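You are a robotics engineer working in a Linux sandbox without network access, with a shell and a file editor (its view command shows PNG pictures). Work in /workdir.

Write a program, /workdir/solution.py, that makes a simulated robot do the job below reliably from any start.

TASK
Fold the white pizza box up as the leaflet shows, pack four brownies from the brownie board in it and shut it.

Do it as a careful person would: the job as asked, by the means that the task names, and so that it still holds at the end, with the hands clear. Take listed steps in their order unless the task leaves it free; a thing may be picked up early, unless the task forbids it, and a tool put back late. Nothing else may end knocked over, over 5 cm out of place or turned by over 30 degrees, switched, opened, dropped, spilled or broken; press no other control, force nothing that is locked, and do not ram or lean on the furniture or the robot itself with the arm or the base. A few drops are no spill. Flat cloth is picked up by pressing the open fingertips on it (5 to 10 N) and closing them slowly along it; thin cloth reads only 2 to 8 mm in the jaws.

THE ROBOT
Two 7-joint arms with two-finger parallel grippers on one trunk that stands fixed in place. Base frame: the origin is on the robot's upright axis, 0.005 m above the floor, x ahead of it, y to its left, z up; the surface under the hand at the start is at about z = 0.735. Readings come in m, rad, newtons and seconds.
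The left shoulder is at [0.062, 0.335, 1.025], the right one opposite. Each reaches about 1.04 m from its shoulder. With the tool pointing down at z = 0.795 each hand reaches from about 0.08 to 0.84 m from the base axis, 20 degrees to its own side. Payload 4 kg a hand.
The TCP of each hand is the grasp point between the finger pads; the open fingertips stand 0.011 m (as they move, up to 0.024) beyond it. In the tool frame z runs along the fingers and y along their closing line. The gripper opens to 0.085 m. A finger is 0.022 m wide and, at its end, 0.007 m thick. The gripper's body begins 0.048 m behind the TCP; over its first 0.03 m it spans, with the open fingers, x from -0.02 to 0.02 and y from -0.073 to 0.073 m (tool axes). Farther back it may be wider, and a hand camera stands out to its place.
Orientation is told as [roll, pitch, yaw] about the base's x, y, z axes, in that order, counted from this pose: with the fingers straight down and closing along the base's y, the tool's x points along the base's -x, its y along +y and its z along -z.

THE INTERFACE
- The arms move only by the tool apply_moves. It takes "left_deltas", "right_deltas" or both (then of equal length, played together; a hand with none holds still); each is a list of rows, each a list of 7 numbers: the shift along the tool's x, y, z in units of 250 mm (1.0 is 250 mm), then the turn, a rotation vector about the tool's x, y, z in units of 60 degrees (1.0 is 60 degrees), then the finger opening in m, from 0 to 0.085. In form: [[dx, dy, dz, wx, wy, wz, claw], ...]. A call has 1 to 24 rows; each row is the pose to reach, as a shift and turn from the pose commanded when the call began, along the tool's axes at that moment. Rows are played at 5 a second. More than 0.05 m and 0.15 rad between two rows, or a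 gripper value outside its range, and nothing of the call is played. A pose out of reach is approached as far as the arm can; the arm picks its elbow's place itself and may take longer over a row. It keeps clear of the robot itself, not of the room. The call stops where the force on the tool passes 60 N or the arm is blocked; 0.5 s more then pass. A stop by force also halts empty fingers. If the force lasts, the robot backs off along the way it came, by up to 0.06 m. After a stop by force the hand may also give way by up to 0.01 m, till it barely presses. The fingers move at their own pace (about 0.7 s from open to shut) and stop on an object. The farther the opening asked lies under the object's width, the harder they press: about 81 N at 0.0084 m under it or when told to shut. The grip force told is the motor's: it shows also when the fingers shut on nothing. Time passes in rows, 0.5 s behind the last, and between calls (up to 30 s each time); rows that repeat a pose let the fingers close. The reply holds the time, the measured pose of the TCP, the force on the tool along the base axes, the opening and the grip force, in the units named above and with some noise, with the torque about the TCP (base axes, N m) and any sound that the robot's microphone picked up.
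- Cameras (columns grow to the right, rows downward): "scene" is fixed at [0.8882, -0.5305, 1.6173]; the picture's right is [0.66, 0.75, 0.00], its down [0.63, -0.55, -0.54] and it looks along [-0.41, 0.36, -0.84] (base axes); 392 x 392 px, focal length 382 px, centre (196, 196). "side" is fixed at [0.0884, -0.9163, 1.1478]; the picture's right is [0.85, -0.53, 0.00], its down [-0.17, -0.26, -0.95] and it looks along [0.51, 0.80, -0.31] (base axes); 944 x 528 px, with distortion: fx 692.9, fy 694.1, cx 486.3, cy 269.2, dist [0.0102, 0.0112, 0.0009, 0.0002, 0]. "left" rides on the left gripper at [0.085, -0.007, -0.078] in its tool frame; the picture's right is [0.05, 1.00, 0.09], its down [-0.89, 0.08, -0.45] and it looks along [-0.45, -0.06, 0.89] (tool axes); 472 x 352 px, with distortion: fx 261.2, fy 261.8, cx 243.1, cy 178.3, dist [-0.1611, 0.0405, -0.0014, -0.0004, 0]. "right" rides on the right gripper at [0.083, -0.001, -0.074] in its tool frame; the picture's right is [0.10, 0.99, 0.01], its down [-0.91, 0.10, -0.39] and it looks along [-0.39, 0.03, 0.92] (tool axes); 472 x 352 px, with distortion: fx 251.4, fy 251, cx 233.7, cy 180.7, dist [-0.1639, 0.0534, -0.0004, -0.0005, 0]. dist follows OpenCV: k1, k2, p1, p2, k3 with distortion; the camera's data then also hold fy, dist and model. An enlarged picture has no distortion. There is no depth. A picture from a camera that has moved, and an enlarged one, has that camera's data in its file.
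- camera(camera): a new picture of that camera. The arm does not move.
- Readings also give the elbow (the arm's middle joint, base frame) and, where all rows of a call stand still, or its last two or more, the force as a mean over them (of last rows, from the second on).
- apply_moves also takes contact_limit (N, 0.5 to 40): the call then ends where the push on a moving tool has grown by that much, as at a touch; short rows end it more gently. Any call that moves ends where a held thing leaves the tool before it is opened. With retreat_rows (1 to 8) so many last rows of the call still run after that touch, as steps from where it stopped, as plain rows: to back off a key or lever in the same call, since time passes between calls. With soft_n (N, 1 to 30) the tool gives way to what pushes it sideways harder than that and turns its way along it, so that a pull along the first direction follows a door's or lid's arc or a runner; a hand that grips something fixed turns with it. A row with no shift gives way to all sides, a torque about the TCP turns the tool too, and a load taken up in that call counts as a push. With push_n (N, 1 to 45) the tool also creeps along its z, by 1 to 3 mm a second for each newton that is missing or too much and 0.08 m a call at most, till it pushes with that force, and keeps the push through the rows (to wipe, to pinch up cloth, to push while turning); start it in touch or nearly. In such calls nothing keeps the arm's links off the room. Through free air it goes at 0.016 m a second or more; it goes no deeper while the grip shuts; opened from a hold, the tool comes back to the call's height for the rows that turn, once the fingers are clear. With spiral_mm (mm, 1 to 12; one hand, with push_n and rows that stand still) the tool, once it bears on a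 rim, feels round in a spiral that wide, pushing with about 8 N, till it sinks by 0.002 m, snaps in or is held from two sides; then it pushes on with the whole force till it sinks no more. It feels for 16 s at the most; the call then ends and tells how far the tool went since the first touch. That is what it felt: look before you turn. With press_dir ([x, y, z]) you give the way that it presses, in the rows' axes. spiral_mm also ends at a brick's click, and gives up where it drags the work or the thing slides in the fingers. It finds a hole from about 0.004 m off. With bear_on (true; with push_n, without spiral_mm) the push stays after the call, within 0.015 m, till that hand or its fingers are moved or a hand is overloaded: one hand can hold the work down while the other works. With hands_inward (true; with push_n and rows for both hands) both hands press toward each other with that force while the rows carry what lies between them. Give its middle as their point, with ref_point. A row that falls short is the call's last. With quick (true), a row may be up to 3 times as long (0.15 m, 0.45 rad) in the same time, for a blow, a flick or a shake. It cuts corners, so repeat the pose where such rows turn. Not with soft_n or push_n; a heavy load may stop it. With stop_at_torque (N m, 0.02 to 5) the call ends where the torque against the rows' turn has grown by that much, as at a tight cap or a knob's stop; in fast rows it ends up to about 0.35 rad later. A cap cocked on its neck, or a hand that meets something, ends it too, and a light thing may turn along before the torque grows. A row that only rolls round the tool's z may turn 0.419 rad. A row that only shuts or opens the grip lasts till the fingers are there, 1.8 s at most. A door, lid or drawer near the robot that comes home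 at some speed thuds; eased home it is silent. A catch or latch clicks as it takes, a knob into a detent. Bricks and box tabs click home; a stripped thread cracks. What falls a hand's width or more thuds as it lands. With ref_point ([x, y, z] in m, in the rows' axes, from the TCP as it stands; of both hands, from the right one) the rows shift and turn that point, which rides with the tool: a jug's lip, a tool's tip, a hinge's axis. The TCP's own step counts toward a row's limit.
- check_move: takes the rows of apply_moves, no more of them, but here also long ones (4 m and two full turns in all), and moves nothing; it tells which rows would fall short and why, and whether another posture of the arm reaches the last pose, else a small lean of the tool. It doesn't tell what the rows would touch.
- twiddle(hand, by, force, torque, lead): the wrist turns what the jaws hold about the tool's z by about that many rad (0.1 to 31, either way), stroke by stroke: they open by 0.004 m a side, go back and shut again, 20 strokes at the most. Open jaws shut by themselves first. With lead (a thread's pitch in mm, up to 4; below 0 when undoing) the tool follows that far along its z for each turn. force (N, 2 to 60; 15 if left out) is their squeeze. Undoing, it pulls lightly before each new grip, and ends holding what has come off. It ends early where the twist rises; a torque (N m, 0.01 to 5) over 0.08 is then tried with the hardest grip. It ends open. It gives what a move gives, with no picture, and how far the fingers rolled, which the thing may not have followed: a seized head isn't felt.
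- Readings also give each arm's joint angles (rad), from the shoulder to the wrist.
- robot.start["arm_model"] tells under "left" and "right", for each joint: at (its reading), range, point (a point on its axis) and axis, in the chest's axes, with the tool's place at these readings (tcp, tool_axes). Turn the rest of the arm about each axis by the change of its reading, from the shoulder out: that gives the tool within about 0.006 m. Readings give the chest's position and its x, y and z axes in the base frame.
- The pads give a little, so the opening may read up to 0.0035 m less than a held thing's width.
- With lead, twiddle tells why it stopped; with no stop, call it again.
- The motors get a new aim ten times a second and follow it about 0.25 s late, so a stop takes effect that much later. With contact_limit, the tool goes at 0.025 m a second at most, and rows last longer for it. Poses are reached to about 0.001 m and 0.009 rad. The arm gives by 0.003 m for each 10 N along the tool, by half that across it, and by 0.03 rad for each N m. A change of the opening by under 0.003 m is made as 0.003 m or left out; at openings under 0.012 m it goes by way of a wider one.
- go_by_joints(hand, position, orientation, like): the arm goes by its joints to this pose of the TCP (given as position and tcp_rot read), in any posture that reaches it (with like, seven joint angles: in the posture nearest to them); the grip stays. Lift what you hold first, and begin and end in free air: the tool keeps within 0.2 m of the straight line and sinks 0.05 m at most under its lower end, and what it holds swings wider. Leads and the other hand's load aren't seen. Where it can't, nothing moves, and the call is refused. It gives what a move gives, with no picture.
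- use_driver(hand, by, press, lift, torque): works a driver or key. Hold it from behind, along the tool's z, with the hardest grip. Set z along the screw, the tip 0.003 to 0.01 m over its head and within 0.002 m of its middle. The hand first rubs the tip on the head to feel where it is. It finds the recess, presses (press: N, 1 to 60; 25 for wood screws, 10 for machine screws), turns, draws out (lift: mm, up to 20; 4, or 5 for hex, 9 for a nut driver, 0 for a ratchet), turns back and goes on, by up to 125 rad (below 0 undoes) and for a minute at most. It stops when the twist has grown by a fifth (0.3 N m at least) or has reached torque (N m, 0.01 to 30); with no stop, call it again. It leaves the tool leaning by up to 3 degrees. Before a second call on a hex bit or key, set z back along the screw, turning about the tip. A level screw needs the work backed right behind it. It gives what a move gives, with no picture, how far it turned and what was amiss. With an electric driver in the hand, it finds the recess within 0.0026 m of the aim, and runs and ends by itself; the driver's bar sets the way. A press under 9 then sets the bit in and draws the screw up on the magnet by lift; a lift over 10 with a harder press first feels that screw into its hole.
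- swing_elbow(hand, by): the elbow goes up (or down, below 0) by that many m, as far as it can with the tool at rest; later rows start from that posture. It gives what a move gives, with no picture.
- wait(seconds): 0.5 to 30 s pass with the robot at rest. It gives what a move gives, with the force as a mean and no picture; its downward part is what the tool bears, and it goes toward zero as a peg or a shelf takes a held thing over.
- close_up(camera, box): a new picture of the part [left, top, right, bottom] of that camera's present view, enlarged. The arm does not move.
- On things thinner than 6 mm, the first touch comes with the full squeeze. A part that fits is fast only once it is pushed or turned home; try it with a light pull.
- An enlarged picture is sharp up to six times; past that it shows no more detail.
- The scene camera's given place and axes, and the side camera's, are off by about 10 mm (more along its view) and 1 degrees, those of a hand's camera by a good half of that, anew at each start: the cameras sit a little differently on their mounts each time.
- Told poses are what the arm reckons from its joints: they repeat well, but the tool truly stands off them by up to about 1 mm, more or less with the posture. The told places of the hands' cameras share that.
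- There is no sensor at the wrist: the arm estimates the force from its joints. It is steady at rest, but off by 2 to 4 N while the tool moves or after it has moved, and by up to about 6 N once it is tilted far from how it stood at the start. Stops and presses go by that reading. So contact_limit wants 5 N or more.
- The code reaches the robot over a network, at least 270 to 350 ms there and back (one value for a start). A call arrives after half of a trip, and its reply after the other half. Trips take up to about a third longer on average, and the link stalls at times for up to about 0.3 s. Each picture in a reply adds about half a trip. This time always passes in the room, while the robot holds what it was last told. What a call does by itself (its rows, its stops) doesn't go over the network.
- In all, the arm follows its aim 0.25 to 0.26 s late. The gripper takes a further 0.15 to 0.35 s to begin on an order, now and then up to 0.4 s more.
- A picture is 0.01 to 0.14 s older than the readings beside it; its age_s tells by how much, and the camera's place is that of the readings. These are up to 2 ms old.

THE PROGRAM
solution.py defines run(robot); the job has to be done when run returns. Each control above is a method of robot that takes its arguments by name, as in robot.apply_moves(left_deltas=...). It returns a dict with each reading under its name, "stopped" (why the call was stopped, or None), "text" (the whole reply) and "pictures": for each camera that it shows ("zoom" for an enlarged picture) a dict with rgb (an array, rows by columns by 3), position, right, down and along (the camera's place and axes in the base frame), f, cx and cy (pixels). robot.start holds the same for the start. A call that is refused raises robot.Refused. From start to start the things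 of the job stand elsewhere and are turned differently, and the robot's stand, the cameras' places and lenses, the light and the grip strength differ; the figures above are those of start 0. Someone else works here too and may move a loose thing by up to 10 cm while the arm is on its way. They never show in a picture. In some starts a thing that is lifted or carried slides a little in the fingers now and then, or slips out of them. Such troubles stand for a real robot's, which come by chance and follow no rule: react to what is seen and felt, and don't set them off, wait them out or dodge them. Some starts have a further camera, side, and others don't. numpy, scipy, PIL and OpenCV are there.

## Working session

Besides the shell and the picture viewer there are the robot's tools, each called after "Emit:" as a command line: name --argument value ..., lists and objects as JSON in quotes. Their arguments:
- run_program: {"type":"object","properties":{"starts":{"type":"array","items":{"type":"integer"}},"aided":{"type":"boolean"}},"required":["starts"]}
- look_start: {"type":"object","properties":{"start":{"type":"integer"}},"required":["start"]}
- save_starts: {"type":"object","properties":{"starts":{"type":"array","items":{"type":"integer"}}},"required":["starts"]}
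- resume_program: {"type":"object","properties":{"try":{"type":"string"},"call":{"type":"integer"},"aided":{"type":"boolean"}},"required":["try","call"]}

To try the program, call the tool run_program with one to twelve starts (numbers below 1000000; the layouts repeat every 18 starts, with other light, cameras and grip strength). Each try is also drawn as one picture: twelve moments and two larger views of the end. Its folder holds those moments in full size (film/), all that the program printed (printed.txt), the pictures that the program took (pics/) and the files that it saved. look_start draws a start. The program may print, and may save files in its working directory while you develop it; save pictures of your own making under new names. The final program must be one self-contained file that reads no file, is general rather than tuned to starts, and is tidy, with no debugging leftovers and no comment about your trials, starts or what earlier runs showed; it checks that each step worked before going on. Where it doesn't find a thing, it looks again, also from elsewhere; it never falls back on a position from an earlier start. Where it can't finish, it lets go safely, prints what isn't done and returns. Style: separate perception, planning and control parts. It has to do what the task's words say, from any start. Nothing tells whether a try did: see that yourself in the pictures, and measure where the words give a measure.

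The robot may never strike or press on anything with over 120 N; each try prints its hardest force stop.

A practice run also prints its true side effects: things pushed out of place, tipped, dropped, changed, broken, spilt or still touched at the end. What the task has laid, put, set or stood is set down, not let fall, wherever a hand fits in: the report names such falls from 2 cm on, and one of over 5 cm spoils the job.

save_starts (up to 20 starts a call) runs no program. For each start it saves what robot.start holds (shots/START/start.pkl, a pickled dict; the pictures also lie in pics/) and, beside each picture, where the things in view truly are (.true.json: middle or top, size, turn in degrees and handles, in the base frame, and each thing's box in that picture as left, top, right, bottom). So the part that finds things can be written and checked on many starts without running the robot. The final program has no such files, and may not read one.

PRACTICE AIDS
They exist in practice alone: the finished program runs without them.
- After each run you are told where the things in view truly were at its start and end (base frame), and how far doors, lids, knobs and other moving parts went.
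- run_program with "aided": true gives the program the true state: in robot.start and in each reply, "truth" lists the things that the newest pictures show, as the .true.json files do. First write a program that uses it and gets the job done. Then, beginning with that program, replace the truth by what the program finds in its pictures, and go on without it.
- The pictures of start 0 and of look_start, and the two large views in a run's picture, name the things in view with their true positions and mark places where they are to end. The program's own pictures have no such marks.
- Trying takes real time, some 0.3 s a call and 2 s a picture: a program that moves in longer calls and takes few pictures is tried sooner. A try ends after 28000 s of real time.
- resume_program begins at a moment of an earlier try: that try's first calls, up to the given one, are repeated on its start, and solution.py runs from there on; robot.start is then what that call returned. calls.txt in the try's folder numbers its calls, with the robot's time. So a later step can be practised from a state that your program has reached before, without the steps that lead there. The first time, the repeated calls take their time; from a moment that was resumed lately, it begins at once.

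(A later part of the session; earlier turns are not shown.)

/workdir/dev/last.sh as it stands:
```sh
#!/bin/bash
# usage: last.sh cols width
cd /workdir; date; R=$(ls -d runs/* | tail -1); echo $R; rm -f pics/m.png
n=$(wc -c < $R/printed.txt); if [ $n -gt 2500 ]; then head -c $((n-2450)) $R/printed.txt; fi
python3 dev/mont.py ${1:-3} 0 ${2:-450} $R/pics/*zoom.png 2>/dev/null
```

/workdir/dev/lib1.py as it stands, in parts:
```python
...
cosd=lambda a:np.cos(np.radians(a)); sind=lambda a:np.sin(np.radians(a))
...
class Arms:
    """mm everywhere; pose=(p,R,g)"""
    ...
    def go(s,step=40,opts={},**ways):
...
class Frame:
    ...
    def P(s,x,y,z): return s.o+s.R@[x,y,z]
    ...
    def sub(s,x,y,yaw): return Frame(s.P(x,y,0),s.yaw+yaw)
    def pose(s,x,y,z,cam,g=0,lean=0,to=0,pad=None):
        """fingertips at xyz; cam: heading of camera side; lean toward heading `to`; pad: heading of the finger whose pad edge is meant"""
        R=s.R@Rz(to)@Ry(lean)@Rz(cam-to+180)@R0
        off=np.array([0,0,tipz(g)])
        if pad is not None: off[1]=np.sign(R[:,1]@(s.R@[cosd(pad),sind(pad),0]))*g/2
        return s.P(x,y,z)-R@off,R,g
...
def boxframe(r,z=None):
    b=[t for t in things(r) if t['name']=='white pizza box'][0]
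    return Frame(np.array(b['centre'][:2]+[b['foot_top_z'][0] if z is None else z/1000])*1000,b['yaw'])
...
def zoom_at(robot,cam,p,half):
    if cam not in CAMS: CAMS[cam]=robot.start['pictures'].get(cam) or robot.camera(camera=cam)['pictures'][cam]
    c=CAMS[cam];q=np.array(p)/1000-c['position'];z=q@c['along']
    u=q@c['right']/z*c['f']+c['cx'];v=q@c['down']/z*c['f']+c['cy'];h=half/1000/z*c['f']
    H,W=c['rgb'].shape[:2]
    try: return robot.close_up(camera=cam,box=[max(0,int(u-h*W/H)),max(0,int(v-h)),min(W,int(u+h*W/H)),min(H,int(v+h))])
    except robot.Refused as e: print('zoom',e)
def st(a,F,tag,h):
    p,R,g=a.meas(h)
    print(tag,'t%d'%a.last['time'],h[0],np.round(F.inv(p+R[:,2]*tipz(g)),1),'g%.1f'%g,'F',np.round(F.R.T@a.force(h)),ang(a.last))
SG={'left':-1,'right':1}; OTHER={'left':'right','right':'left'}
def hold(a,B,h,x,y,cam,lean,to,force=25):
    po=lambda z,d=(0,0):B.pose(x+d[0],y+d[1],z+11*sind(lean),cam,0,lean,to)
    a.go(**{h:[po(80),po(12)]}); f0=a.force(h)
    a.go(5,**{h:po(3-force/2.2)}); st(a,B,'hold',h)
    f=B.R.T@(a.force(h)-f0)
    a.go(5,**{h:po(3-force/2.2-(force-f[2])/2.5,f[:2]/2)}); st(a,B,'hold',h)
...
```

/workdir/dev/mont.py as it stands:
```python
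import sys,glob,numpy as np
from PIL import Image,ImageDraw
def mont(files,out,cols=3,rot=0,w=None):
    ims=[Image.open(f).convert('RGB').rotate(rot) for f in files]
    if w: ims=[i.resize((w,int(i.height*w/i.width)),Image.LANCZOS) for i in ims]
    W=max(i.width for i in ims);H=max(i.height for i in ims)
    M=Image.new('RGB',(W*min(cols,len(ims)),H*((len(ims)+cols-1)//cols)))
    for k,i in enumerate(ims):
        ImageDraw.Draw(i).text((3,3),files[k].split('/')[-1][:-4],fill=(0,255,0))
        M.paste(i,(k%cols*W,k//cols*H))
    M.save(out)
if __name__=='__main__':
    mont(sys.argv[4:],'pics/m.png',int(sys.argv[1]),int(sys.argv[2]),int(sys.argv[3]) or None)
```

View /workdir/pics/m.png

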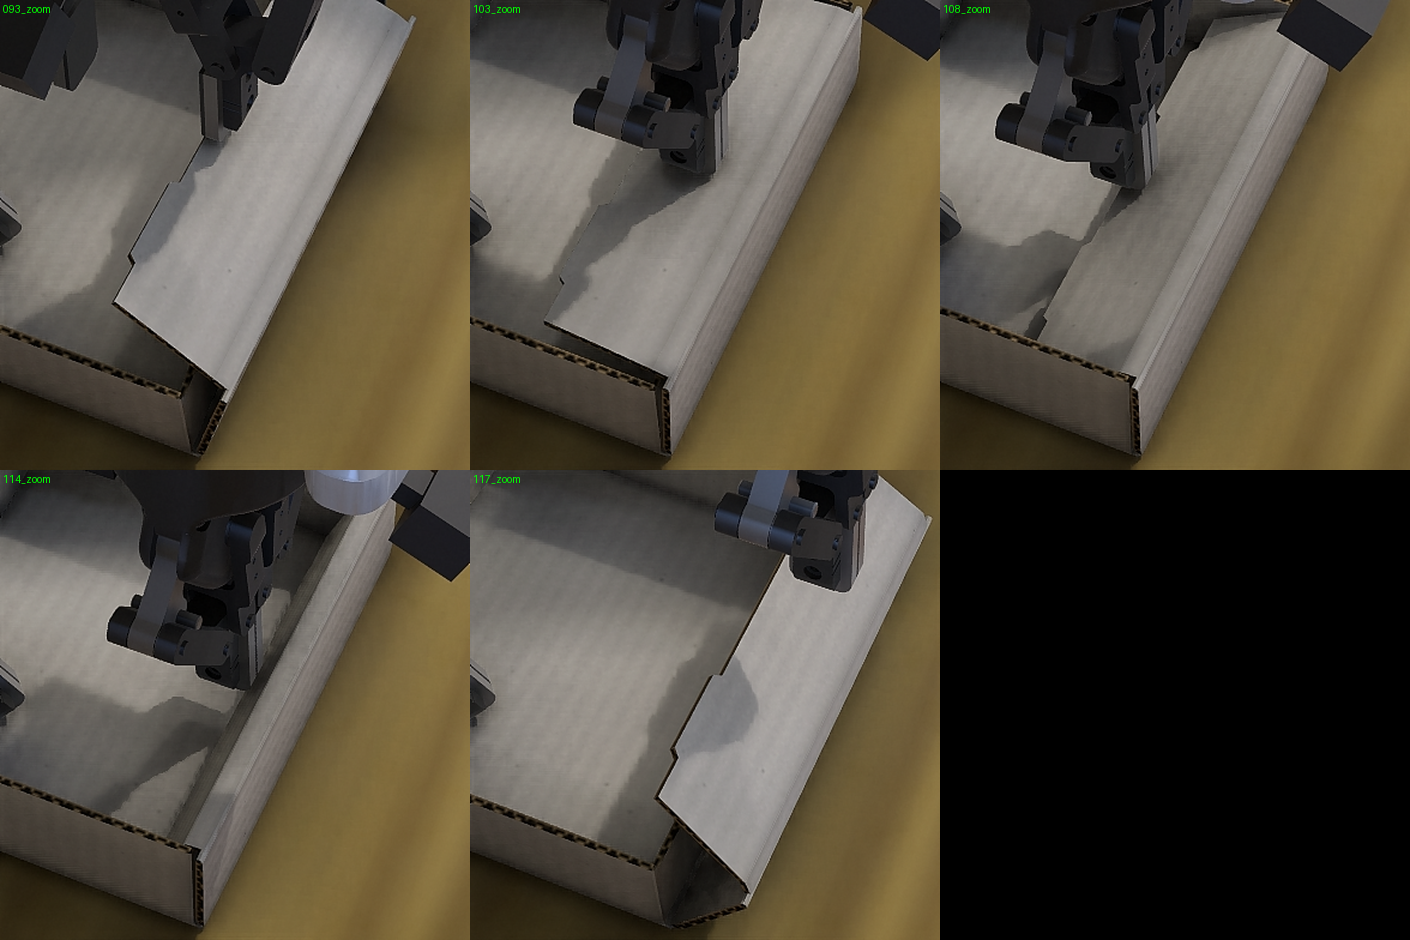

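```bash
cd /workdir && cat >> dev/lib1.py <<'EOF'
def front3(a,B,h,cam,pic=lambda:None):
    F=B.sub(0,-76.5,-90); c=cam+90
    pi=lambda u,z,g,ln=0:F.pose(u,0,z,c,g,ln,0,180)
    a.go(7,**{h:[pi(-35,44,g,-3) for g in (0,12,20,28,36,44,48,48,48)]}); st(a,F,'astride',h)
    pic()
    for t in (15,30,45,60):
        u=-7-30*cosd(t)-1.5*sind(t)
        a.go(5,**{h:[pi(u,43-30*sind(t),5-u)]*2}); st(a,F,'arc',h)
    pic()
    for g in (22,18,14,10,7):
        a.go(5,**{h:[pi(2-g,17,g)]*3}); st(a,F,'pinch %d'%a.last[h+'_grip_force'],h)
    pic()
    a.go(5,**{h:[pi(-16,17,26)]*4}); st(a,F,'open',h)
    a.go(**{h:pi(-16,100,26)}); st(a,F,'clear',h)
    pic()
EOF
cat dev/lib1.py > solution.py; cat >> solution.py <<'EOF'
def run(robot):
    a=Arms(robot); B=boxframe(robot.start)
    print(B.o,B.yaw)
    pic=lambda:zoom_at(robot,'scene',B.P(-30,-70,40),80)
    front3(a,B,'right',180,pic)
EOF
```

```text
(no output)
```

Emit:
resume_program --try "027_start2" --call 75 --aided true

```text
start 2: the program ran to its end; ended at 211 s after 17 calls; force stops 0; side effects: treat box is still touched; picture: runs/029_start2/film.png
truly, at the start (base frame, m): white pizza box middle [0.477, 0.198, 0.736], turned -92.0 degrees; brownie middle [0.445, -0.04, 0.761], turned -142.0 degrees; white pizza box inside top [0.479, 0.198, 0.737], turned -92.0 degrees; brownie middle [0.418, -0.147, 0.761], turned 60.0 degrees; brownie middle [0.503, -0.207, 0.761], turned -26.0 degrees; brownie middle [0.539, -0.077, 0.761], turned -102.0 degrees; brownie board middle [0.472, -0.126, 0.741], turned 67.0 degrees; white pizza box back wall middle [0.575, 0.194, 0.736], turned to -0.0 degrees (shut 90.0, open 0.0); white pizza box right side middle [0.473, 0.09, 0.736],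 turned to 0.0 degrees (shut 90.0, open 0.0); white pizza box right back ear middle [0.57, 0.086, 0.736], turned to 0.0 degrees (shut 90.0, open 0.0); box leaflet middle [0.759, -0.16, 0.867], turned -87.0 degrees; white pizza box front wall middle [0.379, 0.202, 0.736], turned to -0.0 degrees (shut 90.0, open 0.0); white pizza box left side middle [0.481, 0.306, 0.736], turned to 0.0 degrees (shut 90.0, open 0.0); white pizza box left back ear middle [0.579, 0.302, 0.736], turned to 0.0 degrees (shut 90.0, open 0.0); white pizza box lid middle [0.668, 0.191, 0.736], turned to 0.0 degrees (shut 90.0, open 0.0); white pizza box right front ear middle [0.372, 0.094, 0.736], turned to -0.0 degrees (shut 90.0, open 0.0)
truly, at the end (base frame, m): white pizza box middle [0.474, 0.198, 0.736], turned -92.0 degrees; brownie middle [0.445, -0.04, 0.761], turned -142.0 degrees; white pizza box inside top [0.476, 0.198, 0.737], turned -92.0 degrees; brownie middle [0.418, -0.147, 0.761], turned 60.0 degrees; brownie middle [0.503, -0.207, 0.761], turned -26.0 degrees; brownie middle [0.539, -0.077, 0.761], turned -102.0 degrees; white pizza box left back ear middle [0.549, 0.26, 0.76], turned to 92.5 degrees (shut 90.0, open 0.0); white pizza box left side middle [0.478, 0.287, 0.758], turned to 83.1 degrees (shut 90.0, open 0.0); white pizza box inner wall middle [0.391, 0.202, 0.787], turned to 41.4 degrees (shut 90.0, open 0.0); white pizza box back wall middle [0.572, 0.194, 0.736], turned to 0.0 degrees (shut 90.0, open 0.0); white pizza box wall top middle [0.372, 0.202, 0.773], turned to 56.6 degrees (shut 90.0, open 0.0); white pizza box front wall middle [0.384, 0.202, 0.753], turned to 50.8 degrees (shut 90.0, open 0.0); white pizza box left front ear middle [0.403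, 0.263, 0.761], turned to 89.0 degrees (shut 90.0, open 0.0); white pizza box right front ear middle [0.398, 0.139, 0.761], turned to 89.0 degrees (shut 90.0, open 0.0); white pizza box right back ear middle [0.544, 0.13, 0.761], turned to 92.5 degrees (shut 90.0, open 0.0); white pizza box right side middle [0.47, 0.109, 0.757], turned to 82.0 degrees (shut 90.0, open 0.0)
truly, parts that move: white pizza box back wall turns from 90 (shut) to 0 (open) degrees: -0 at the start, -0 to 0.2 on the way, 0 at the end; white pizza box right side turns from 90 (shut) to 0 (open) degrees: 0 at the start, 0 to 91.8 on the way, 82 at the end; white pizza box right back ear turns from 90 (shut) to 0 (open) degrees: 0 at the start, 0 to 92.6 on the way, 92.5 at the end; white pizza box front wall turns from 90 (shut) to 0 (open) degrees: -0 at the start, -0 to 88.8 on the way, 50.8 at the end; white pizza box left side turns from 90 (shut) to 0 (open) degrees: 0 at the start, 0 to 91.8 on the way, 83.1 at the end; white pizza box left back ear turns from 90 (shut) to 0 (open) degrees: 0 at the start, 0 to 92.6 on the way, 92.5 at the end; white pizza box lid turns from 90 (shut) to 0 (open) degrees: 0 at the start, 0 to 0 on the way, -0 at the end; white pizza box right front ear turns from 90 (shut) to 0 (open) degrees: -0 at the start, -0 to 98.3 on the way, 89 at the end
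[477. 198. 734.] -92.0
astride t191 r [-12.8   0.2  44.5] g48.8 F [-4. -1.  4.]  box 477 198 y-92 t0 FW=78 IW=11 LBE=92 LFE=90 LS=90 RBE=92 RFE=91 RS=90 WT=94
NOTE 194.4 ['stopped in row 3 (right hand): the held thing left the tool; the commanded pose is now the measured one'] []
arc t194 r [-16.2  -0.6  37.4] g42.0 F [2. 1. 2.]  box 477 198 y-92 t0 FW=84 IW=16 LFE=95 RFE=95 WT=93
arc t195 r [-16.2  -0.6  32.3] g39.2 F [-1.  1.  9.]  box 477 198 y-92 t0 FW=86 IW=21 LS=91 RS=91
arc t197 r [-13.1  -0.8  23.7] g34.4 F [-1.  1.  6.]  box 477 198 y-92 t0 IW=41 LFE=91 RFE=91
arc t198 r [-11.1  -0.6  19.1] g28.4 F [-3. -1.  4.]  box 477 198 y-92 t0 FW=88 IW=46 LFE=89 RFE=89 WT=97
pinch 3 t201 r [-8.9 -0.5 18. ] g20.4 F [-1. -1.  4.]  box 477 198 y-92 t0 IW=59
pinch 16 t202 r [-8.6 -0.6 18. ] g20.0 F [-3. -2.  2.]  box 478 198 y-92 t0 IW=61
pinch 32 t204 r [-7.9 -0.5 18.2] g18.8 F [-5. -2.  2.]  box 477 198 y-92 t0 IW=66 RS=89 WT=92
pinch 56 t205 r [-6.7 -0.3 18.5] g17.6 F [-5. -1.  2.]  box 477 198 y-92 t0 IW=74 LS=89 WT=87
pinch 53 t207 r [-6.3 -0.4 18.9] g17.6 F [-6. -2.  2.]  box 476 198 y-92 t0 IW=76
open t209 r [-4.9 -0.1 16.9] g26.0 F [-3. -1.  1.]  box 476 198 y-92 t0 IW=71
clear t210 r [-2.7  0.6 98.3] g26.0 F [-0. -0. -2.]  box 474 198 y-92 t0 FW=50 IW=41 LS=83 RS=82 WT=56
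```

```bash
cd /workdir && cat >> dev/lib1.py <<'EOF'
def front3(a,B,h,cam,pic=lambda:None):
    F=B.sub(0,-76.5,-90); c=cam+90
    pi=lambda u,z,g,ln=0:F.pose(u,0,z,c,g,ln,0,180)
    a.go(7,**{h:[pi(-35,44,g,-3) for g in (0,12,20,28,36,44,48,48,48)]}); st(a,F,'astride',h)
    for t,r in ((15,32),(30,34),(45,36),(55,38),(63,42)):
        u=-7-r*cosd(t)-1.5*sind(t)
        a.go(5,**{h:[pi(u,42-r*sind(t),5-u)]*2}); st(a,F,'arc',h)
    pic()
    for g in (26,22,18,14,10,7):
        a.go(5,**{h:[pi(2-g,4.5,g)]*3}); st(a,F,'pinch %d'%a.last[h+'_grip_force'],h)
    pic()
    a.go(5,**{h:[pi(-16,6,26)]*4}); st(a,F,'open',h)
    a.go(**{h:pi(-16,100,26)}); st(a,F,'clear',h)
    pic()
EOF
cat dev/lib1.py > solution.py; cat >> solution.py <<'EOF'
def run(robot):
    a=Arms(robot); B=boxframe(robot.start)
    print(B.o,B.yaw)
    pic=lambda:zoom_at(robot,'scene',B.P(-30,-70,40),80)
    front3(a,B,'right',180,pic)
EOF
```

```text
(no output)
```

Emit:
resume_program --try "027_start2" --call 75 --aided true

```text
start 2: the program ran to its end; ended at 214 s after 18 calls; force stops 0; side effects: treat box is still touched; picture: runs/030_start2/film.png
truly, at the start (base frame, m): white pizza box middle [0.477, 0.198, 0.736], turned -92.0 degrees; brownie middle [0.445, -0.04, 0.761], turned -142.0 degrees; white pizza box inside top [0.479, 0.198, 0.737], turned -92.0 degrees; brownie middle [0.418, -0.147, 0.761], turned 60.0 degrees; brownie middle [0.503, -0.207, 0.761], turned -26.0 degrees; brownie middle [0.539, -0.077, 0.761], turned -102.0 degrees; brownie board middle [0.472, -0.126, 0.741], turned 67.0 degrees; white pizza box back wall middle [0.575, 0.194, 0.736], turned to -0.0 degrees (shut 90.0, open 0.0); white pizza box right side middle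 [0.473, 0.09, 0.736], turned to 0.0 degrees (shut 90.0, open 0.0); white pizza box right back ear middle [0.57, 0.086, 0.736], turned to 0.0 degrees (shut 90.0, open 0.0); box leaflet middle [0.759, -0.16, 0.867], turned -87.0 degrees; white pizza box front wall middle [0.379, 0.202, 0.736], turned to -0.0 degrees (shut 90.0, open 0.0); white pizza box left side middle [0.481, 0.306, 0.736], turned to 0.0 degrees (shut 90.0, open 0.0); white pizza box left back ear middle [0.579, 0.302, 0.736], turned to 0.0 degrees (shut 90.0, open 0.0); white pizza box lid middle [0.668, 0.191, 0.736], turned to 0.0 degrees (shut 90.0, open 0.0); white pizza box right front ear middle [0.372, 0.094, 0.736], turned to -0.0 degrees (shut 90.0, open 0.0)
truly, at the end (base frame, m): white pizza box middle [0.478, 0.199, 0.736], turned -92.0 degrees; brownie middle [0.445, -0.04, 0.761], turned -142.0 degrees; white pizza box inside top [0.48, 0.198, 0.737], turned -92.0 degrees; brownie middle [0.418, -0.147, 0.761], turned 60.0 degrees; brownie middle [0.503, -0.207, 0.761], turned -26.0 degrees; brownie middle [0.539, -0.077, 0.761], turned -102.0 degrees; white pizza box left back ear middle [0.552, 0.262, 0.761], turned to 92.5 degrees (shut 90.0, open 0.0); white pizza box left side middle [0.481, 0.288, 0.757], turned to 81.6 degrees (shut 90.0, open 0.0); white pizza box back wall middle [0.576, 0.195, 0.736], turned to 0.0 degrees (shut 90.0, open 0.0); white pizza box left front ear middle [0.42, 0.266, 0.761], turned to 117.6 degrees (shut 90.0, open 0.0); white pizza box right front ear middle [0.406, 0.134, 0.764], turned to 97.3 degrees (shut 90.0, open 0.0); white pizza box inner wall middle [0.387, 0.201, 0.743], turned to 23.1 degrees (shut 90.0, open 0.0); white pizza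 box wall top middle [0.363, 0.202, 0.746], turned to 154.7 degrees (shut 90.0, open 0.0); white pizza box front wall middle [0.38, 0.202, 0.74], turned to 11.6 degrees (shut 90.0, open 0.0); white pizza box right back ear middle [0.548, 0.127, 0.763], turned to 92.6 degrees (shut 90.0, open 0.0); white pizza box right side middle [0.475, 0.106, 0.757], turned to 73.4 degrees (shut 90.0, open 0.0)
truly, parts that move: white pizza box back wall turns from 90 (shut) to 0 (open) degrees: -0 at the start, -0 to -0 on the way, 0 at the end; white pizza box right side turns from 90 (shut) to 0 (open) degrees: 0 at the start, 0 to 90 on the way, 73.4 at the end; white pizza box right back ear turns from 90 (shut) to 0 (open) degrees: 0 at the start, 0 to 92.6 on the way, 92.6 at the end; white pizza box front wall turns from 90 (shut) to 0 (open) degrees: -0 at the start, -0 to 86.5 on the way, 11.6 at the end; white pizza box left side turns from 90 (shut) to 0 (open) degrees: 0 at the start, 0 to 92.1 on the way, 81.6 at the end; white pizza box left back ear turns from 90 (shut) to 0 (open) degrees: 0 at the start, 0 to 92.5 on the way, 92.5 at the end; white pizza box lid turns from 90 (shut) to 0 (open) degrees: 0 at the start, 0 to 0 on the way, 0 at the end; white pizza box right front ear turns from 90 (shut) to 0 (open) degrees: -0 at the start, -0 to 98.8 on the way, 97.3 at the end
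[477. 198. 734.] -92.0
astride t191 r [-9.  -0.1 43.4] g48.0 F [-1. -1.  4.]  box 477 198 y-92 t0 FW=37 IW=7 LBE=92 LFE=86 LS=83 RBE=92 RFE=86 RS=82 WT=95
arc t193 r [-11.8  -0.2  39. ] g43.6 F [ 6.  5. 14.]  box 477 198 y-92 t0 IW=5 LFE=97 LS=87 RFE=98 RS=86 WT=112
arc t194 r [-8.5 -0.1 35.9] g44.0 F [ 8.  9. 23.]  box 477 198 y-92 t0 FW=32 IW=2 LFE=91 LS=89 RFE=96 WT=118
arc t196 r [-2.1 -0.6 29.8] g40.4 F [14. 11. 28.]  box 478 198 y-92 t0 FW=21 IW=-1 LFE=87 LS=91 RFE=90 RS=89 WT=127
arc t197 r [ 0.  -0.8 29.6] g37.2 F [15. 14. 35.]  box 478 198 y-92 t0 IW=-3 WT=129
arc t198 r [ 3.3 -0.8 26.2] g34.0 F [18. 15. 40.]  box 478 198 y-92 t0 FW=15 IW=-6 RS=82 WT=134
pinch 3 t201 r [-5.9 -1.4  5.6] g26.8 F [4. 0. 7.]  box 478 198 y-92 t0 FW=0 IW=25 LFE=110 LS=83 RFE=92 WT=154
pinch 2 t203 r [-4.1 -1.5  5.6] g22.0 F [3. 1. 6.]  box 478 199 y-92 t0
pinch 2 t204 r [-2.7 -1.3  5.8] g18.4 F [2. 0. 7.]  box 478 199 y-92 t0
pinch 1 t206 r [-1.2 -1.7  5.6] g14.9 F [2. 0. 7.]  box 478 199 y-92 t0
pinch 1 t207 r [ 0.7 -1.6  6. ] g9.6 F [2. 0. 8.]  box 478 199 y-92 t0
pinch 0 t209 r [-1.7 -1.3  5.5] g7.6 F [-1. -2.  7.]  box 478 199 y-92 t0 RS=80
open t211 r [-2.4 -0.4  4.8] g26.0 F [-1. -0.  5.]  box 478 199 y-92 t0
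clear t213 r [-1.7  0.3 96.2] g25.6 F [ 0.  0. -2.]  box 478 199 y-92 t0 FW=11 IW=23 LFE=117 LS=82 RFE=97 RS=74
```

```bash
cd /workdir && dev/last.sh 3 470
```

```text
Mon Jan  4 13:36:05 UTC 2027
runs/030_start2
```

View /workdir/pics/m.png

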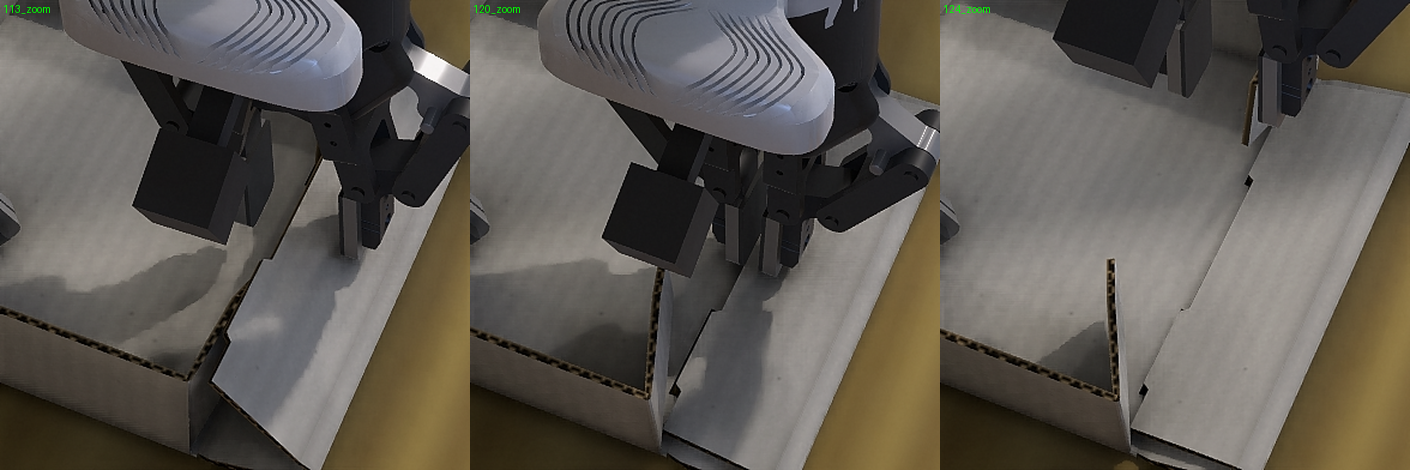

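```bash
cd /workdir && cat >> dev/lib1.py <<'EOF'
def front3(a,B,h,cam,pic=lambda:None):
    F=B.sub(0,-76.5,-90); c=cam+90
    pi=lambda u,z,g,ln=0:F.pose(u,0,z,c,g,ln,0,180)
    a.go(7,**{h:[pi(-33,45.5,0,-14)]}); st(a,F,'lean',h)
    a.go(7,**{h:[pi(-33,45.5,g,-14) for g in list(range(4,45,4))+[44]*2]}); st(a,F,'astride',h)
    a.go(7,**{h:[pi(-37,42,44,0)]}); st(a,F,'level',h)
    for t,r in ((15,32),(30,34),(45,36),(55,38),(63,42)):
        u=-7-r*cosd(t)-1.5*sind(t)
        a.go(5,**{h:[pi(u,42-r*sind(t),5-u)]*2}); st(a,F,'arc',h)
    pic()
    for g in (26,22,18,14,10,7):
        a.go(5,**{h:[pi(2-g,4.5,g)]*3}); st(a,F,'pinch %d'%a.last[h+'_grip_force'],h)
    pic()
    a.go(5,**{h:[pi(-16,6,26)]*4}); st(a,F,'open',h)
    a.go(**{h:pi(-16,100,26)}); st(a,F,'clear',h)
    pic()
EOF
cat dev/lib1.py > solution.py; cat >> solution.py <<'EOF'
def run(robot):
    a=Arms(robot); B=boxframe(robot.start)
    print(B.o,B.yaw)
    pic=lambda:zoom_at(robot,'scene',B.P(-30,-70,40),80)
    front3(a,B,'right',180,pic)
EOF
```

```text
(no output)
```

Emit:
resume_program --try "027_start2" --call 75 --aided true

```text
start 2: the program ran to its end; ended at 217 s after 20 calls; force stops 0; side effects: treat box is still touched; picture: runs/031_start2/film.png
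truly, at the start (base frame, m): white pizza box middle [0.477, 0.198, 0.736], turned -92.0 degrees; brownie middle [0.445, -0.04, 0.761], turned -142.0 degrees; white pizza box inside top [0.479, 0.198, 0.737], turned -92.0 degrees; brownie middle [0.418, -0.147, 0.761], turned 60.0 degrees; brownie middle [0.503, -0.207, 0.761], turned -26.0 degrees; brownie middle [0.539, -0.077, 0.761], turned -102.0 degrees; brownie board middle [0.472, -0.126, 0.741], turned 67.0 degrees; white pizza box back wall middle [0.575, 0.194, 0.736], turned to -0.0 degrees (shut 90.0, open 0.0); white pizza box right side middle [0.473, 0.09, 0.736], turned to 0.0 degrees (shut 90.0, open 0.0); white pizza box right back ear middle [0.57, 0.086, 0.736], turned to 0.0 degrees (shut 90.0, open 0.0); box leaflet middle [0.759, -0.16, 0.867], turned -87.0 degrees; white pizza box front wall middle [0.379, 0.202, 0.736], turned to -0.0 degrees (shut 90.0, open 0.0); white pizza box left side middle [0.481, 0.306, 0.736], turned to 0.0 degrees (shut 90.0, open 0.0); white pizza box left back ear middle [0.579, 0.302, 0.736], turned to 0.0 degrees (shut 90.0, open 0.0); white pizza box lid middle [0.668, 0.191, 0.736], turned to 0.0 degrees (shut 90.0, open 0.0); white pizza box right front ear middle [0.372, 0.094, 0.736], turned to -0.0 degrees (shut 90.0, open 0.0)
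truly, at the end (base frame, m): white pizza box middle [0.477, 0.198, 0.736], turned -92.0 degrees; brownie middle [0.445, -0.04, 0.761], turned -142.0 degrees; white pizza box inside top [0.479, 0.198, 0.737], turned -92.0 degrees; brownie middle [0.418, -0.147, 0.761], turned 60.0 degrees; brownie middle [0.503, -0.207, 0.761], turned -26.0 degrees; brownie middle [0.539, -0.077, 0.761], turned -102.0 degrees; white pizza box left back ear middle [0.551, 0.258, 0.758], turned to 92.5 degrees (shut 90.0, open 0.0); white pizza box left side middle [0.48, 0.285, 0.758], turned to 88.4 degrees (shut 90.0, open 0.0); white pizza box wall top middle [0.404, 0.201, 0.78], turned to 76.8 degrees (shut 90.0, open 0.0); white pizza box back wall middle [0.575, 0.195, 0.736], turned to 0.0 degrees (shut 90.0, open 0.0); white pizza box inner wall middle [0.407, 0.201, 0.759], turned to 102.0 degrees (shut 90.0, open 0.0); white pizza box front wall middle [0.4, 0.201, 0.758], turned to 89.5 degrees (shut 90.0, open 0.0); white pizza box left front ear middle [0.406, 0.261, 0.758], turned to 89.5 degrees (shut 90.0, open 0.0); white pizza box right front ear middle [0.402, 0.141, 0.758], turned to 89.5 degrees (shut 90.0, open 0.0); white pizza box right back ear middle [0.547, 0.133, 0.758], turned to 92.6 degrees (shut 90.0, open 0.0); white pizza box right side middle [0.474, 0.111, 0.758], turned to 88.4 degrees (shut 90.0, open 0.0)
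truly, parts that move: white pizza box back wall turns from 90 (shut) to 0 (open) degrees: -0 at the start, -0 to -0 on the way, 0 at the end; white pizza box right side turns from 90 (shut) to 0 (open) degrees: 0 at the start, 0 to 91.8 on the way, 88.4 at the end; white pizza box right back ear turns from 90 (shut) to 0 (open) degrees: 0 at the start, 0 to 92.6 on the way, 92.6 at the end; white pizza box front wall turns from 90 (shut) to 0 (open) degrees: -0 at the start, -0 to 90.9 on the way, 89.5 at the end; white pizza box left side turns from 90 (shut) to 0 (open) degrees: 0 at the start, 0 to 91.6 on the way, 88.4 at the end; white pizza box left back ear turns from 90 (shut) to 0 (open) degrees: 0 at the start, 0 to 92.5 on the way, 92.5 at the end; white pizza box lid turns from 90 (shut) to 0 (open) degrees: 0 at the start, 0 to 0 on the way, 0 at the end; white pizza box right front ear turns from 90 (shut) to 0 (open) degrees: -0 at the start, -0 to 99.1 on the way, 89.5 at the end
[477. 198. 734.] -92.0
lean t190 r [-32.6  -0.5  44.3] g0.0 F [-0.  0.  4.]  box 477 198 y-92 t0 FW=87 IW=12 LBE=92 LFE=97 LS=88 RBE=92 RFE=98 RS=88 WT=86
astride t193 r [-11.1   0.3  48.3] g44.8 F [-2.  1.  3.]  box 477 198 y-92 t0 IW=8 LFE=94 RFE=95 WT=91
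level t194 r [-13.3  -0.   39.2] g44.8 F [1. 1. 4.]  box 477 198 y-92 t0 FW=90 LFE=97 LS=90 RFE=99 RS=91 WT=93
arc t196 r [-16.4  -0.   33.6] g44.8 F [-0.  1.  7.]  box 477 198 y-92 t0 IW=13 WT=95
arc t197 r [-15.7  -0.2  24.7] g42.3 F [-2.  2.  7.]  box 477 198 y-92 t0 IW=27 LFE=93 RFE=94 WT=98
arc t199 r [-13.7  -0.1  14.1] g38.4 F [-3. -0.  4.]  box 477 198 y-92 t0 IW=41
arc t200 r [-12.7   0.2   9.4] g35.6 F [-3. -1.  4.]  box 477 198 y-92 t0 IW=47 RFE=92
arc t201 r [-12.    0.6   2.9] g32.8 F [-3. -1.  3.]  box 477 198 y-92 t0 IW=52 LFE=91
pinch 2 t204 r [-12.3   0.5   3. ] g26.4 F [-4.  1.  4.]  box 477 198 y-92 t0 IW=57 LFE=89 RFE=89
pinch 15 t206 r [-11.4   0.3   3.1] g24.8 F [-5.  1.  4.]  box 477 198 y-92 t0 FW=88 IW=62 WT=96
pinch 16 t207 r [-9.   0.5  3. ] g20.8 F [-5.  0.  4.]  box 477 198 y-92 t0 IW=80 LS=88 RS=88 WT=83
pinch 17 t208 r [-7.2  0.5  3. ] g16.8 F [-5. -0.  4.]  box 477 198 y-92 t0 IW=94 WT=75
pinch 9 t210 r [-4.4  0.5  3.2] g11.2 F [-5.  0.  4.]  box 477 198 y-92 t0 IW=107 WT=70
pinch 6 t212 r [-3.6  0.5  3.2] g9.2 F [-5. -0.  4.]  box 477 198 y-92 t0 IW=108
open t214 r [-0.4  0.1  3.1] g26.4 F [ 1. -0.  3.]  box 477 198 y-92 t0 IW=104 WT=74
clear t216 r [-1.6  0.  94.5] g26.4 F [0. 1. 0.]  box 477 198 y-92 t0 IW=102 WT=76
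```

```bash
cd /workdir && dev/last.sh 3 470
```

```text
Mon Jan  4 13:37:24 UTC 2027
runs/031_start2
```

View /workdir/pics/m.png

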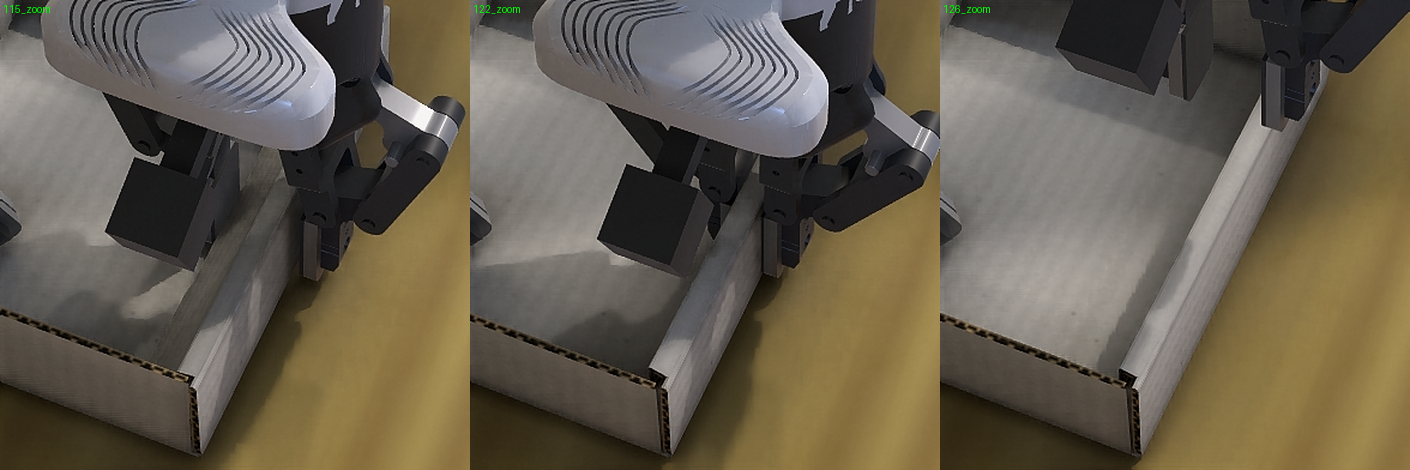

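```bash
cd /workdir && cat >> dev/lib1.py <<'EOF'
def seat(a,B,h,cam):
    F=B.sub(0,-76.5,-90); c=cam+90
    pc=lambda z:F.pose(-6,0,z,c,0)
    a.go(**{h:[pc(70)]*4+[pc(52)]})
    for z in (44,40,36):
        a.go(4,**{h:pc(z)}); st(a,F,'seat',h)
    a.go(**{h:pc(90)}); st(a,F,'seated',h)
def carry(a,B,B2,h,cam):
    po=lambda Fr,z,g:Fr.pose(0,-73,z,cam,g)
    a.go(**{h:[po(B,80,30),po(B,15,30)]}); a.go(**{h:[po(B,15,7)]*5}); st(a,B,'grip %d'%a.last[h+'_grip_force'],h)
    a.go(20,**{h:po(B2,15,7)}); st(a,B2,'moved',h)
    a.go(**{h:[po(B2,15,30)]*4+[po(B2,80,30)]}); st(a,B2,'left',h)
def crease(a,F,h,L,cam,angle,bite=11,hold=0):
    po=lambda u,z,ln=6:F.pose(u+7*cosd(ln),0,z-7*sind(ln)+1.4,cam,0,ln,0)
    a.go(**{h:[po(L+8,70),po(L+8,8)]})
    a.go(5,**{h:[po(L+8,-3),po(L-bite,-3),po(L-bite,-3)]}); st(a,F,'bite',h)
    top=55
    a.go(6,**{h:[po((L-bite)*cosd(t),(L-bite+3)*sind(t)) for t in np.linspace(6,top,9)]}); st(a,F,'lifted',h)
    a.go(12,**{h:[po(L+6,(L-bite)*sind(top)*.8),po(L+6,3)]}); st(a,F,'rest',h)
    r=.7*L
    way=[po(L,2),po(.75*L,.41*L),po(.5*L,.58*L)]+[po(r*cosd(t)+1.5*sind(t),1.5+r*sind(t)-1.5*cosd(t)) for t in np.linspace(90,angle,5)]
    a.go(9,**{h:way+way[-1:]*hold}); st(a,F,'swept',h)
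    a.go(15,**{h:way[-2:2:-1]+[po(.5*L,r+5),po(.5*L,80)]}); st(a,F,'set',h)
def lidflaps(a,pic):
  for h in HANDS:
    B=boxframe(a.last)
    o=OTHER[h];s=SG[h];out=90-90*s
    a.go(**{h:B.pose(s*130,203,100,90,0),o:B.pose(-s*40,190,100,out,0,25,out+180)})
    hold(a,B,o,-s*35,190,out,25,out+180,38)
    crease(a,B.sub(s*81.7,203,out),h,35,90-out,188,hold=3)
    pic()
    a.go(**{o:B.pose(-s*40,190,100,out,0,25,out+180),h:B.pose(s*130,203,100,90,0)})
  B=boxframe(a.last)
  a.go(left=B.pose(-60,305,100,0,0),right=B.pose(60,160,100,135,0,25,-45))
  hold(a,B,'right',20,160,135,25,-45,38)
  crease(a,B.sub(0,261.3,90),'left',35.7,-90,115)
  pic()
  a.go(right=B.pose(20,160,100,135,0,25,-45))
EOF
cat dev/lib1.py > solution.py; cat >> solution.py <<'EOF'
def run(robot):
    a=Arms(robot); B=boxframe(robot.start)
    p,R,g=a.cmd['left']; a.go(left=[(p+[0,0,90],R,0),(p+[0,120,90],R,0)])
    B2=Frame([390,220,B.o[2]],-90)
    carry(a,B,B2,'right',180)
    B=boxframe(a.last)
    seat(a,B,'right',180)
    pic=lambda:zoom_at(robot,'scene',B.P(0,170,40),150)
    lidflaps(a,pic)
EOF
tail -3 runs/031_start2/calls.txt
```

```text
93 214.5 s apply_moves
94 216.7 s apply_moves
95 217.0 s close_up
```

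Emit:
resume_program --try "031_start2" --call 94 --aided true

```text
start 2: the program ran to its end; ended at 314 s after 47 calls; force stops 2, the hardest at 71 N; side effects: none; picture: runs/032_start2/film.png
truly, at the start (base frame, m): white pizza box middle [0.477, 0.198, 0.736], turned -92.0 degrees; brownie middle [0.445, -0.04, 0.761], turned -142.0 degrees; white pizza box inside top [0.479, 0.198, 0.737], turned -92.0 degrees; brownie middle [0.418, -0.147, 0.761], turned 60.0 degrees; brownie middle [0.503, -0.207, 0.761], turned -26.0 degrees; brownie middle [0.539, -0.077, 0.761], turned -102.0 degrees; brownie board middle [0.472, -0.126, 0.741], turned 67.0 degrees; white pizza box back wall middle [0.575, 0.194, 0.736], turned to -0.0 degrees (shut 90.0, open 0.0); white pizza box right side middle [0.473, 0.09, 0.736], turned to 0.0 degrees (shut 90.0, open 0.0); white pizza box right back ear middle [0.57, 0.086, 0.736], turned to 0.0 degrees (shut 90.0, open 0.0); box leaflet middle [0.759, -0.16, 0.867], turned -87.0 degrees; white pizza box front wall middle [0.379, 0.202, 0.736], turned to -0.0 degrees (shut 90.0, open 0.0); white pizza box left side middle [0.481, 0.306, 0.736], turned to 0.0 degrees (shut 90.0, open 0.0); white pizza box left back ear middle [0.579, 0.302, 0.736], turned to 0.0 degrees (shut 90.0, open 0.0); white pizza box lid middle [0.668, 0.191, 0.736], turned to 0.0 degrees (shut 90.0, open 0.0); white pizza box right front ear middle [0.372, 0.094, 0.736], turned to -0.0 degrees (shut 90.0, open 0.0)
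truly, at the end (base frame, m): white pizza box middle [0.389, 0.22, 0.736], turned -90.0 degrees; brownie middle [0.445, -0.04, 0.761], turned -142.0 degrees; white pizza box inside top [0.391, 0.22, 0.738], turned -90.0 degrees; brownie middle [0.418, -0.147, 0.761], turned 60.0 degrees; brownie middle [0.503, -0.207, 0.761], turned -26.0 degrees; brownie middle [0.539, -0.077, 0.761], turned -102.0 degrees; white pizza box lid flap middle [0.669, 0.219, 0.736], turned to 0.0 degrees (shut 90.0, open 0.0); white pizza box lid middle [0.58, 0.219, 0.736], turned to 0.0 degrees (shut 90.0, open 0.0); white pizza box right back ear middle [0.461, 0.157, 0.758], turned to 92.5 degrees (shut 90.0, open 0.0); white pizza box back wall middle [0.487, 0.22, 0.736], turned to -0.0 degrees (shut 90.0, open 0.0); white pizza box right lid wing middle [0.583, 0.121, 0.736], turned to 0.1 degrees (shut 90.0, open 0.0); white pizza box left back ear middle [0.462, 0.283, 0.758], turned to 92.5 degrees (shut 90.0, open 0.0); white pizza box left lid wing middle [0.584, 0.318, 0.736], turned to 0.5 degrees (shut 90.0, open 0.0); white pizza box right side middle [0.389, 0.133, 0.758], turned to 88.6 degrees (shut 90.0, open 0.0); white pizza box left side middle [0.39, 0.307, 0.758], turned to 88.6 degrees (shut 90.0, open 0.0); white pizza box wall top middle [0.316, 0.221, 0.78], turned to 80.9 degrees (shut 90.0, open 0.0)
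truly, parts that move: white pizza box back wall turns from 90 (shut) to 0 (open) degrees: -0 at the start, -0.1 to -0 on the way, -0 at the end; white pizza box right side turns from 90 (shut) to 0 (open) degrees: 0 at the start, 0 to 91.8 on the way, 88.6 at the end; white pizza box right back ear turns from 90 (shut) to 0 (open) degrees: 0 at the start, 0 to 92.6 on the way, 92.5 at the end; white pizza box front wall turns from 90 (shut) to 0 (open) degrees: -0 at the start, -0 to 90.9 on the way, 89.4 at the end; white pizza box left side turns from 90 (shut) to 0 (open) degrees: 0 at the start, 0 to 91.6 on the way, 88.6 at the end; white pizza box left back ear turns from 90 (shut) to 0 (open) degrees: 0 at the start, 0 to 92.5 on the way, 92.5 at the end; white pizza box lid turns from 90 (shut) to 0 (open) degrees: 0 at the start, 0 to 0.1 on the way, 0 at the end; white pizza box right front ear turns from 90 (shut) to 0 (open) degrees: -0 at the start, -0 to 99.1 on the way, 89.5 at the end
: [3.84, -3.84]"]
set t259 l [25.8  5.9 57.8] g0.0 F [ 1. -1.  0.]  box 390 221 y-90 t0
OFF left 23.51039841118935 0.9000090457947326 ['time: 261.4', "left joints allow a turn about the tool's z of: [3.84, -3.84]", "right joints allow a turn about the tool's z of: [4.363, -2.443]"]
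OFF left 23.6752517312727 1.0815044415825168 ['time: 264.8', "left joints allow a turn about the tool's z of: [2.269, -5.411]", "right joints allow a turn about the tool's z of: [2.618, -4.014]"]
NOTE 268.0 ['stopped in row 5 (left hand): the force on the tool passed its limit at 66 N (the readings are from after the stop); the commanded pose is now the measured one'] []
OFF left 17.68828692309552 0.8696732804570161 ['time: 268.0', "left joints allow a turn about the tool's z of: [2.269, -5.585]", 'stops so far: 1, the hardest at 66 N', 'stopped in row 5 (left hand): the force on the tool passed its limit at 66 N (the readings are from after the stop); the commanded pose is now the measured one']
hold t268 l [-37.  184.8   7.1] g0.0 F [-2. -2.  8.]  box 389 220 y-90 t0
NOTE 270.1 ['stopped in row 7 (left hand): the force on the tool passed its limit at 71 N (the readings are from after the stop); the commanded pose is now the measured one'] []
OFF left 41.30919561714527 1.1632440398469919 ['time: 270.1', "left joints allow a turn about the tool's z of: [2.269, -5.585]", 'stops so far: 2, the hardest at 71 N', 'stopped in row 7 (left hand): the force on the tool passed its limit at 71 N (the readings are from after the stop); the commanded pose is now the measured one']
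hold t270 l [-38.4 186.    7.2] g0.0 F [-1. -1.  9.]  box 390 221 y-90 t0
bite t274 r [32.5  1.1  2.7] g0.0 F [ 5. -0.  4.]  box 390 221 y-90 t0
lifted t276 r [19.8 -1.1 24.6] g0.0 F [ 0. -1. -2.]  box 390 221 y-90 t0
rest t278 r [47.2 -1.3  4.6] g0.0 F [ 0. -1.  0.]  box 390 221 y-90 t0
swept t283 r [-17.7  -1.3   3.2] g0.0 F [0. 0. 3.]  box 390 221 y-90 t0
set t285 r [24.5 -1.1 82. ] g0.0 F [ 1.  0. -2.]  box 390 221 y-90 t0
hold t295 r [ 17.7 160.2   7. ] g0.0 F [ 8. -6. 18.]  box 391 221 y-90 t0
hold t296 r [ 17.8 160.1   7.1] g0.0 F [ 6. -4. 25.]  box 391 221 y-90 t0
bite t300 l [35.2 -1.7  2.5] g0.0 F [ 4. -0.  8.]  box 391 221 y-90 t0
lifted t303 l [21.5 -1.2 22.1] g0.0 F [1. 1. 2.]  box 391 221 y-90 t0
rest t305 l [48.5 -1.4  1.9] g0.0 F [ 2.  1. -0.]  box 391 221 y-90 t0
swept t309 l [-2.2 -0.9 24.1] g0.0 F [1. 2. 0.]  box 391 221 y-90 t0
set t311 l [25.2 -1.2 80. ] g0.0 F [1. 1. 1.]  box 391 221 y-90 t0
```

```bash
cd /workdir && dev/last.sh 3 470
```

```text
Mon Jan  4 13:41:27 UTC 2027
runs/032_start2
OFF left 20.988568317062526 1.1603252055398137 ['time: 219.5', "left joints allow a turn about the tool's z of: [4.538, -2.967]"]
grip 13 t223 r [  0.1 -73.2  16.1] g9.6 F [ 0.  1. -2.]  box 477 199 y-92 t0 FW=89 IW=102 LBE=92 LFE=89 LS=88 RBE=92 RFE=89 RS=88 WT=77
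moved t225 r [  0.3 -73.   16.1] g9.6 F [-0.  1. -1.]  box 390 220 y-90 t0
left t228 r [  0.3 -73.2  81.4] g29.6 F [-0.  1. -1.]  box 389 221 y-90 t0 IW=100
seat t231 r [-5.8  0.2 47.2] g0.0 F [0. 2. 3.]  box 389 221 y-90 t0
NOTE 232.4 ['heard: click, click'] [('heard', 'click, click')]
seat t232 r [-5.9  0.2 46.7] g0.0 F [1. 4. 9.]  box 389 221 y-90 t0 IW=98 WT=80
seat t233 r [-6.5  0.1 46.3] g0.0 F [ 2.  5. 15.]  box 389 221 y-90 t0
seated t234 r [-5.8  0.6 91.4] g0.0 F [ 1. -1. -3.]  box 390 221 y-90 t0
OFF left 23.813959224895264 1.1136185022911194 ['time: 237.8', "left joints allow a turn about the tool's z of: [3.84, -3.84]", "right joints allow a turn about the tool's z of: [4.363, -2.443]"]
hold t241 r [ 33.8 190.3   7.1] g0.0 F [ 8. -6. 19.]  box 390 221 y-90 t0
hold t242 r [ 33.8 190.3   7.1] g0.0 F [ 6. -6. 26.]  box 390 221 y-90 t0
bite t246 l [51.7  6.4  0.1] g0.0 F [21. 16. 46.]  box 390 221 y-90 t0
OFF left 20.788795195236805 0.9072388551356987 ['time: 249.0', "left joints allow a turn about the tool's z of: [3.84, -3.84]"]
lifted t249 l [25.9  4.8  3.1] g0.0 F [ 4. -2.  5.]  box 390 221 y-90 t0
rest t251 l [43.7  5.1  0.1] g0.0 F [-6. 10. 33.]  box 390 221 y-90 t0
swept t255 l [-3.4  5.   2.2] g0.0 F [17. 12. 44.]  box 390 221 y-90 t0
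OFF left 23.537765781598686 1.1128664532721557 ['time: 259.0', "left joints allow a turn about the tool's z of: [3.84, -3.84]"]
set t259 l [25.8  5.9 57.8] g0.0
```

View /workdir/pics/m.png

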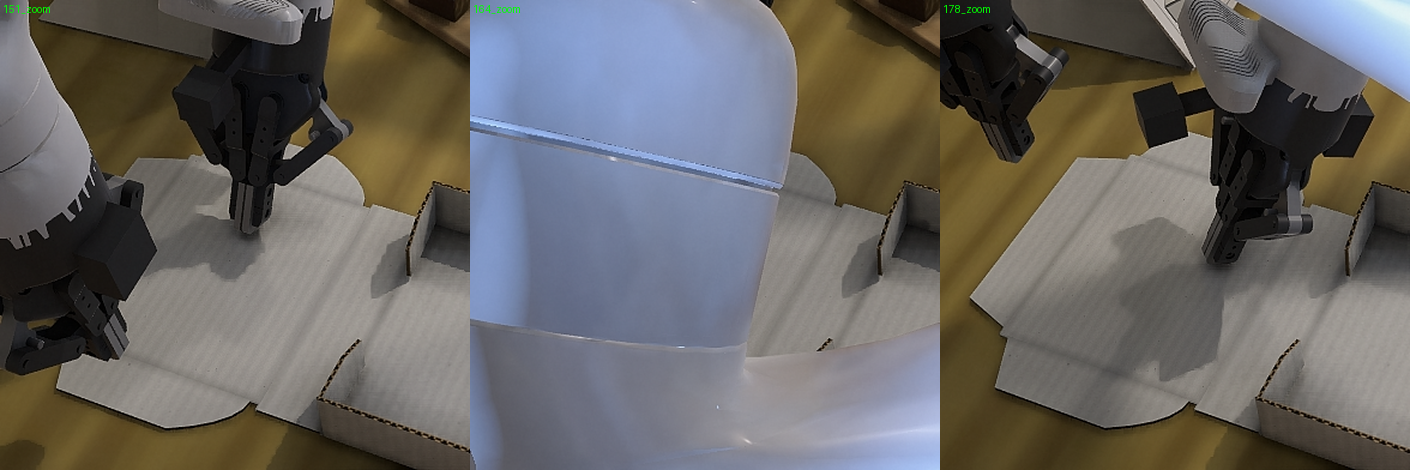

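```bash
cd /workdir && cat >> dev/lib1.py <<'EOF'
def crease(a,F,h,L,cam,angle,bite=11,hold=0,g=44):
    po=lambda u,z,ln=7:F.pose(u,0,z+0.8,cam,g,ln,0,0)
    a.go(**{h:[po(L+8,70),po(L+8,70),po(L+8,8)]})
    a.go(5,**{h:[po(L+8,-3),po(L-bite,-3),po(L-bite,-3)]}); st(a,F,'bite',h)
    top=55
    a.go(6,**{h:[po((L-bite)*cosd(t),(L-bite+3)*sind(t)) for t in np.linspace(6,top,9)]}); st(a,F,'lifted',h)
    a.go(12,**{h:[po(L+6,(L-bite)*sind(top)*.8),po(L+6,3)]}); st(a,F,'rest',h)
    r=.7*L
    way=[po(L,2),po(.75*L,.41*L),po(.5*L,.58*L)]+[po(r*cosd(t)+1.5*sind(t),1.5+r*sind(t)-1.5*cosd(t)) for t in np.linspace(90,angle,5)]
    a.go(9,**{h:way+way[-1:]*hold}); st(a,F,'swept',h)
    a.go(15,**{h:way[-2:2:-1]+[po(.5*L,r+5),po(.5*L,80)]}); st(a,F,'set',h)
EOF
cat dev/lib1.py > solution.py; cat >> solution.py <<'EOF'
def run(robot):
    a=Arms(robot); B=boxframe(robot.start)
    pic=lambda:zoom_at(robot,'scene',B.P(0,170,40),150)
    lidflaps(a,pic)
EOF
sed -n 95,108p runs/032_start2/calls.txt
```

```text
95 219.5 s apply_moves
96 221.7 s apply_moves
97 223.9 s apply_moves
98 225.8 s apply_moves
99 228.3 s apply_moves
100 230.1 s apply_moves
101 231.3 s apply_moves
102 232.4 s apply_moves
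103 233.4 s apply_moves
104 234.6 s apply_moves
105 237.8 s apply_moves
106 239.2 s apply_moves
107 241.2 s apply_moves
108 242.5 s apply_moves
```

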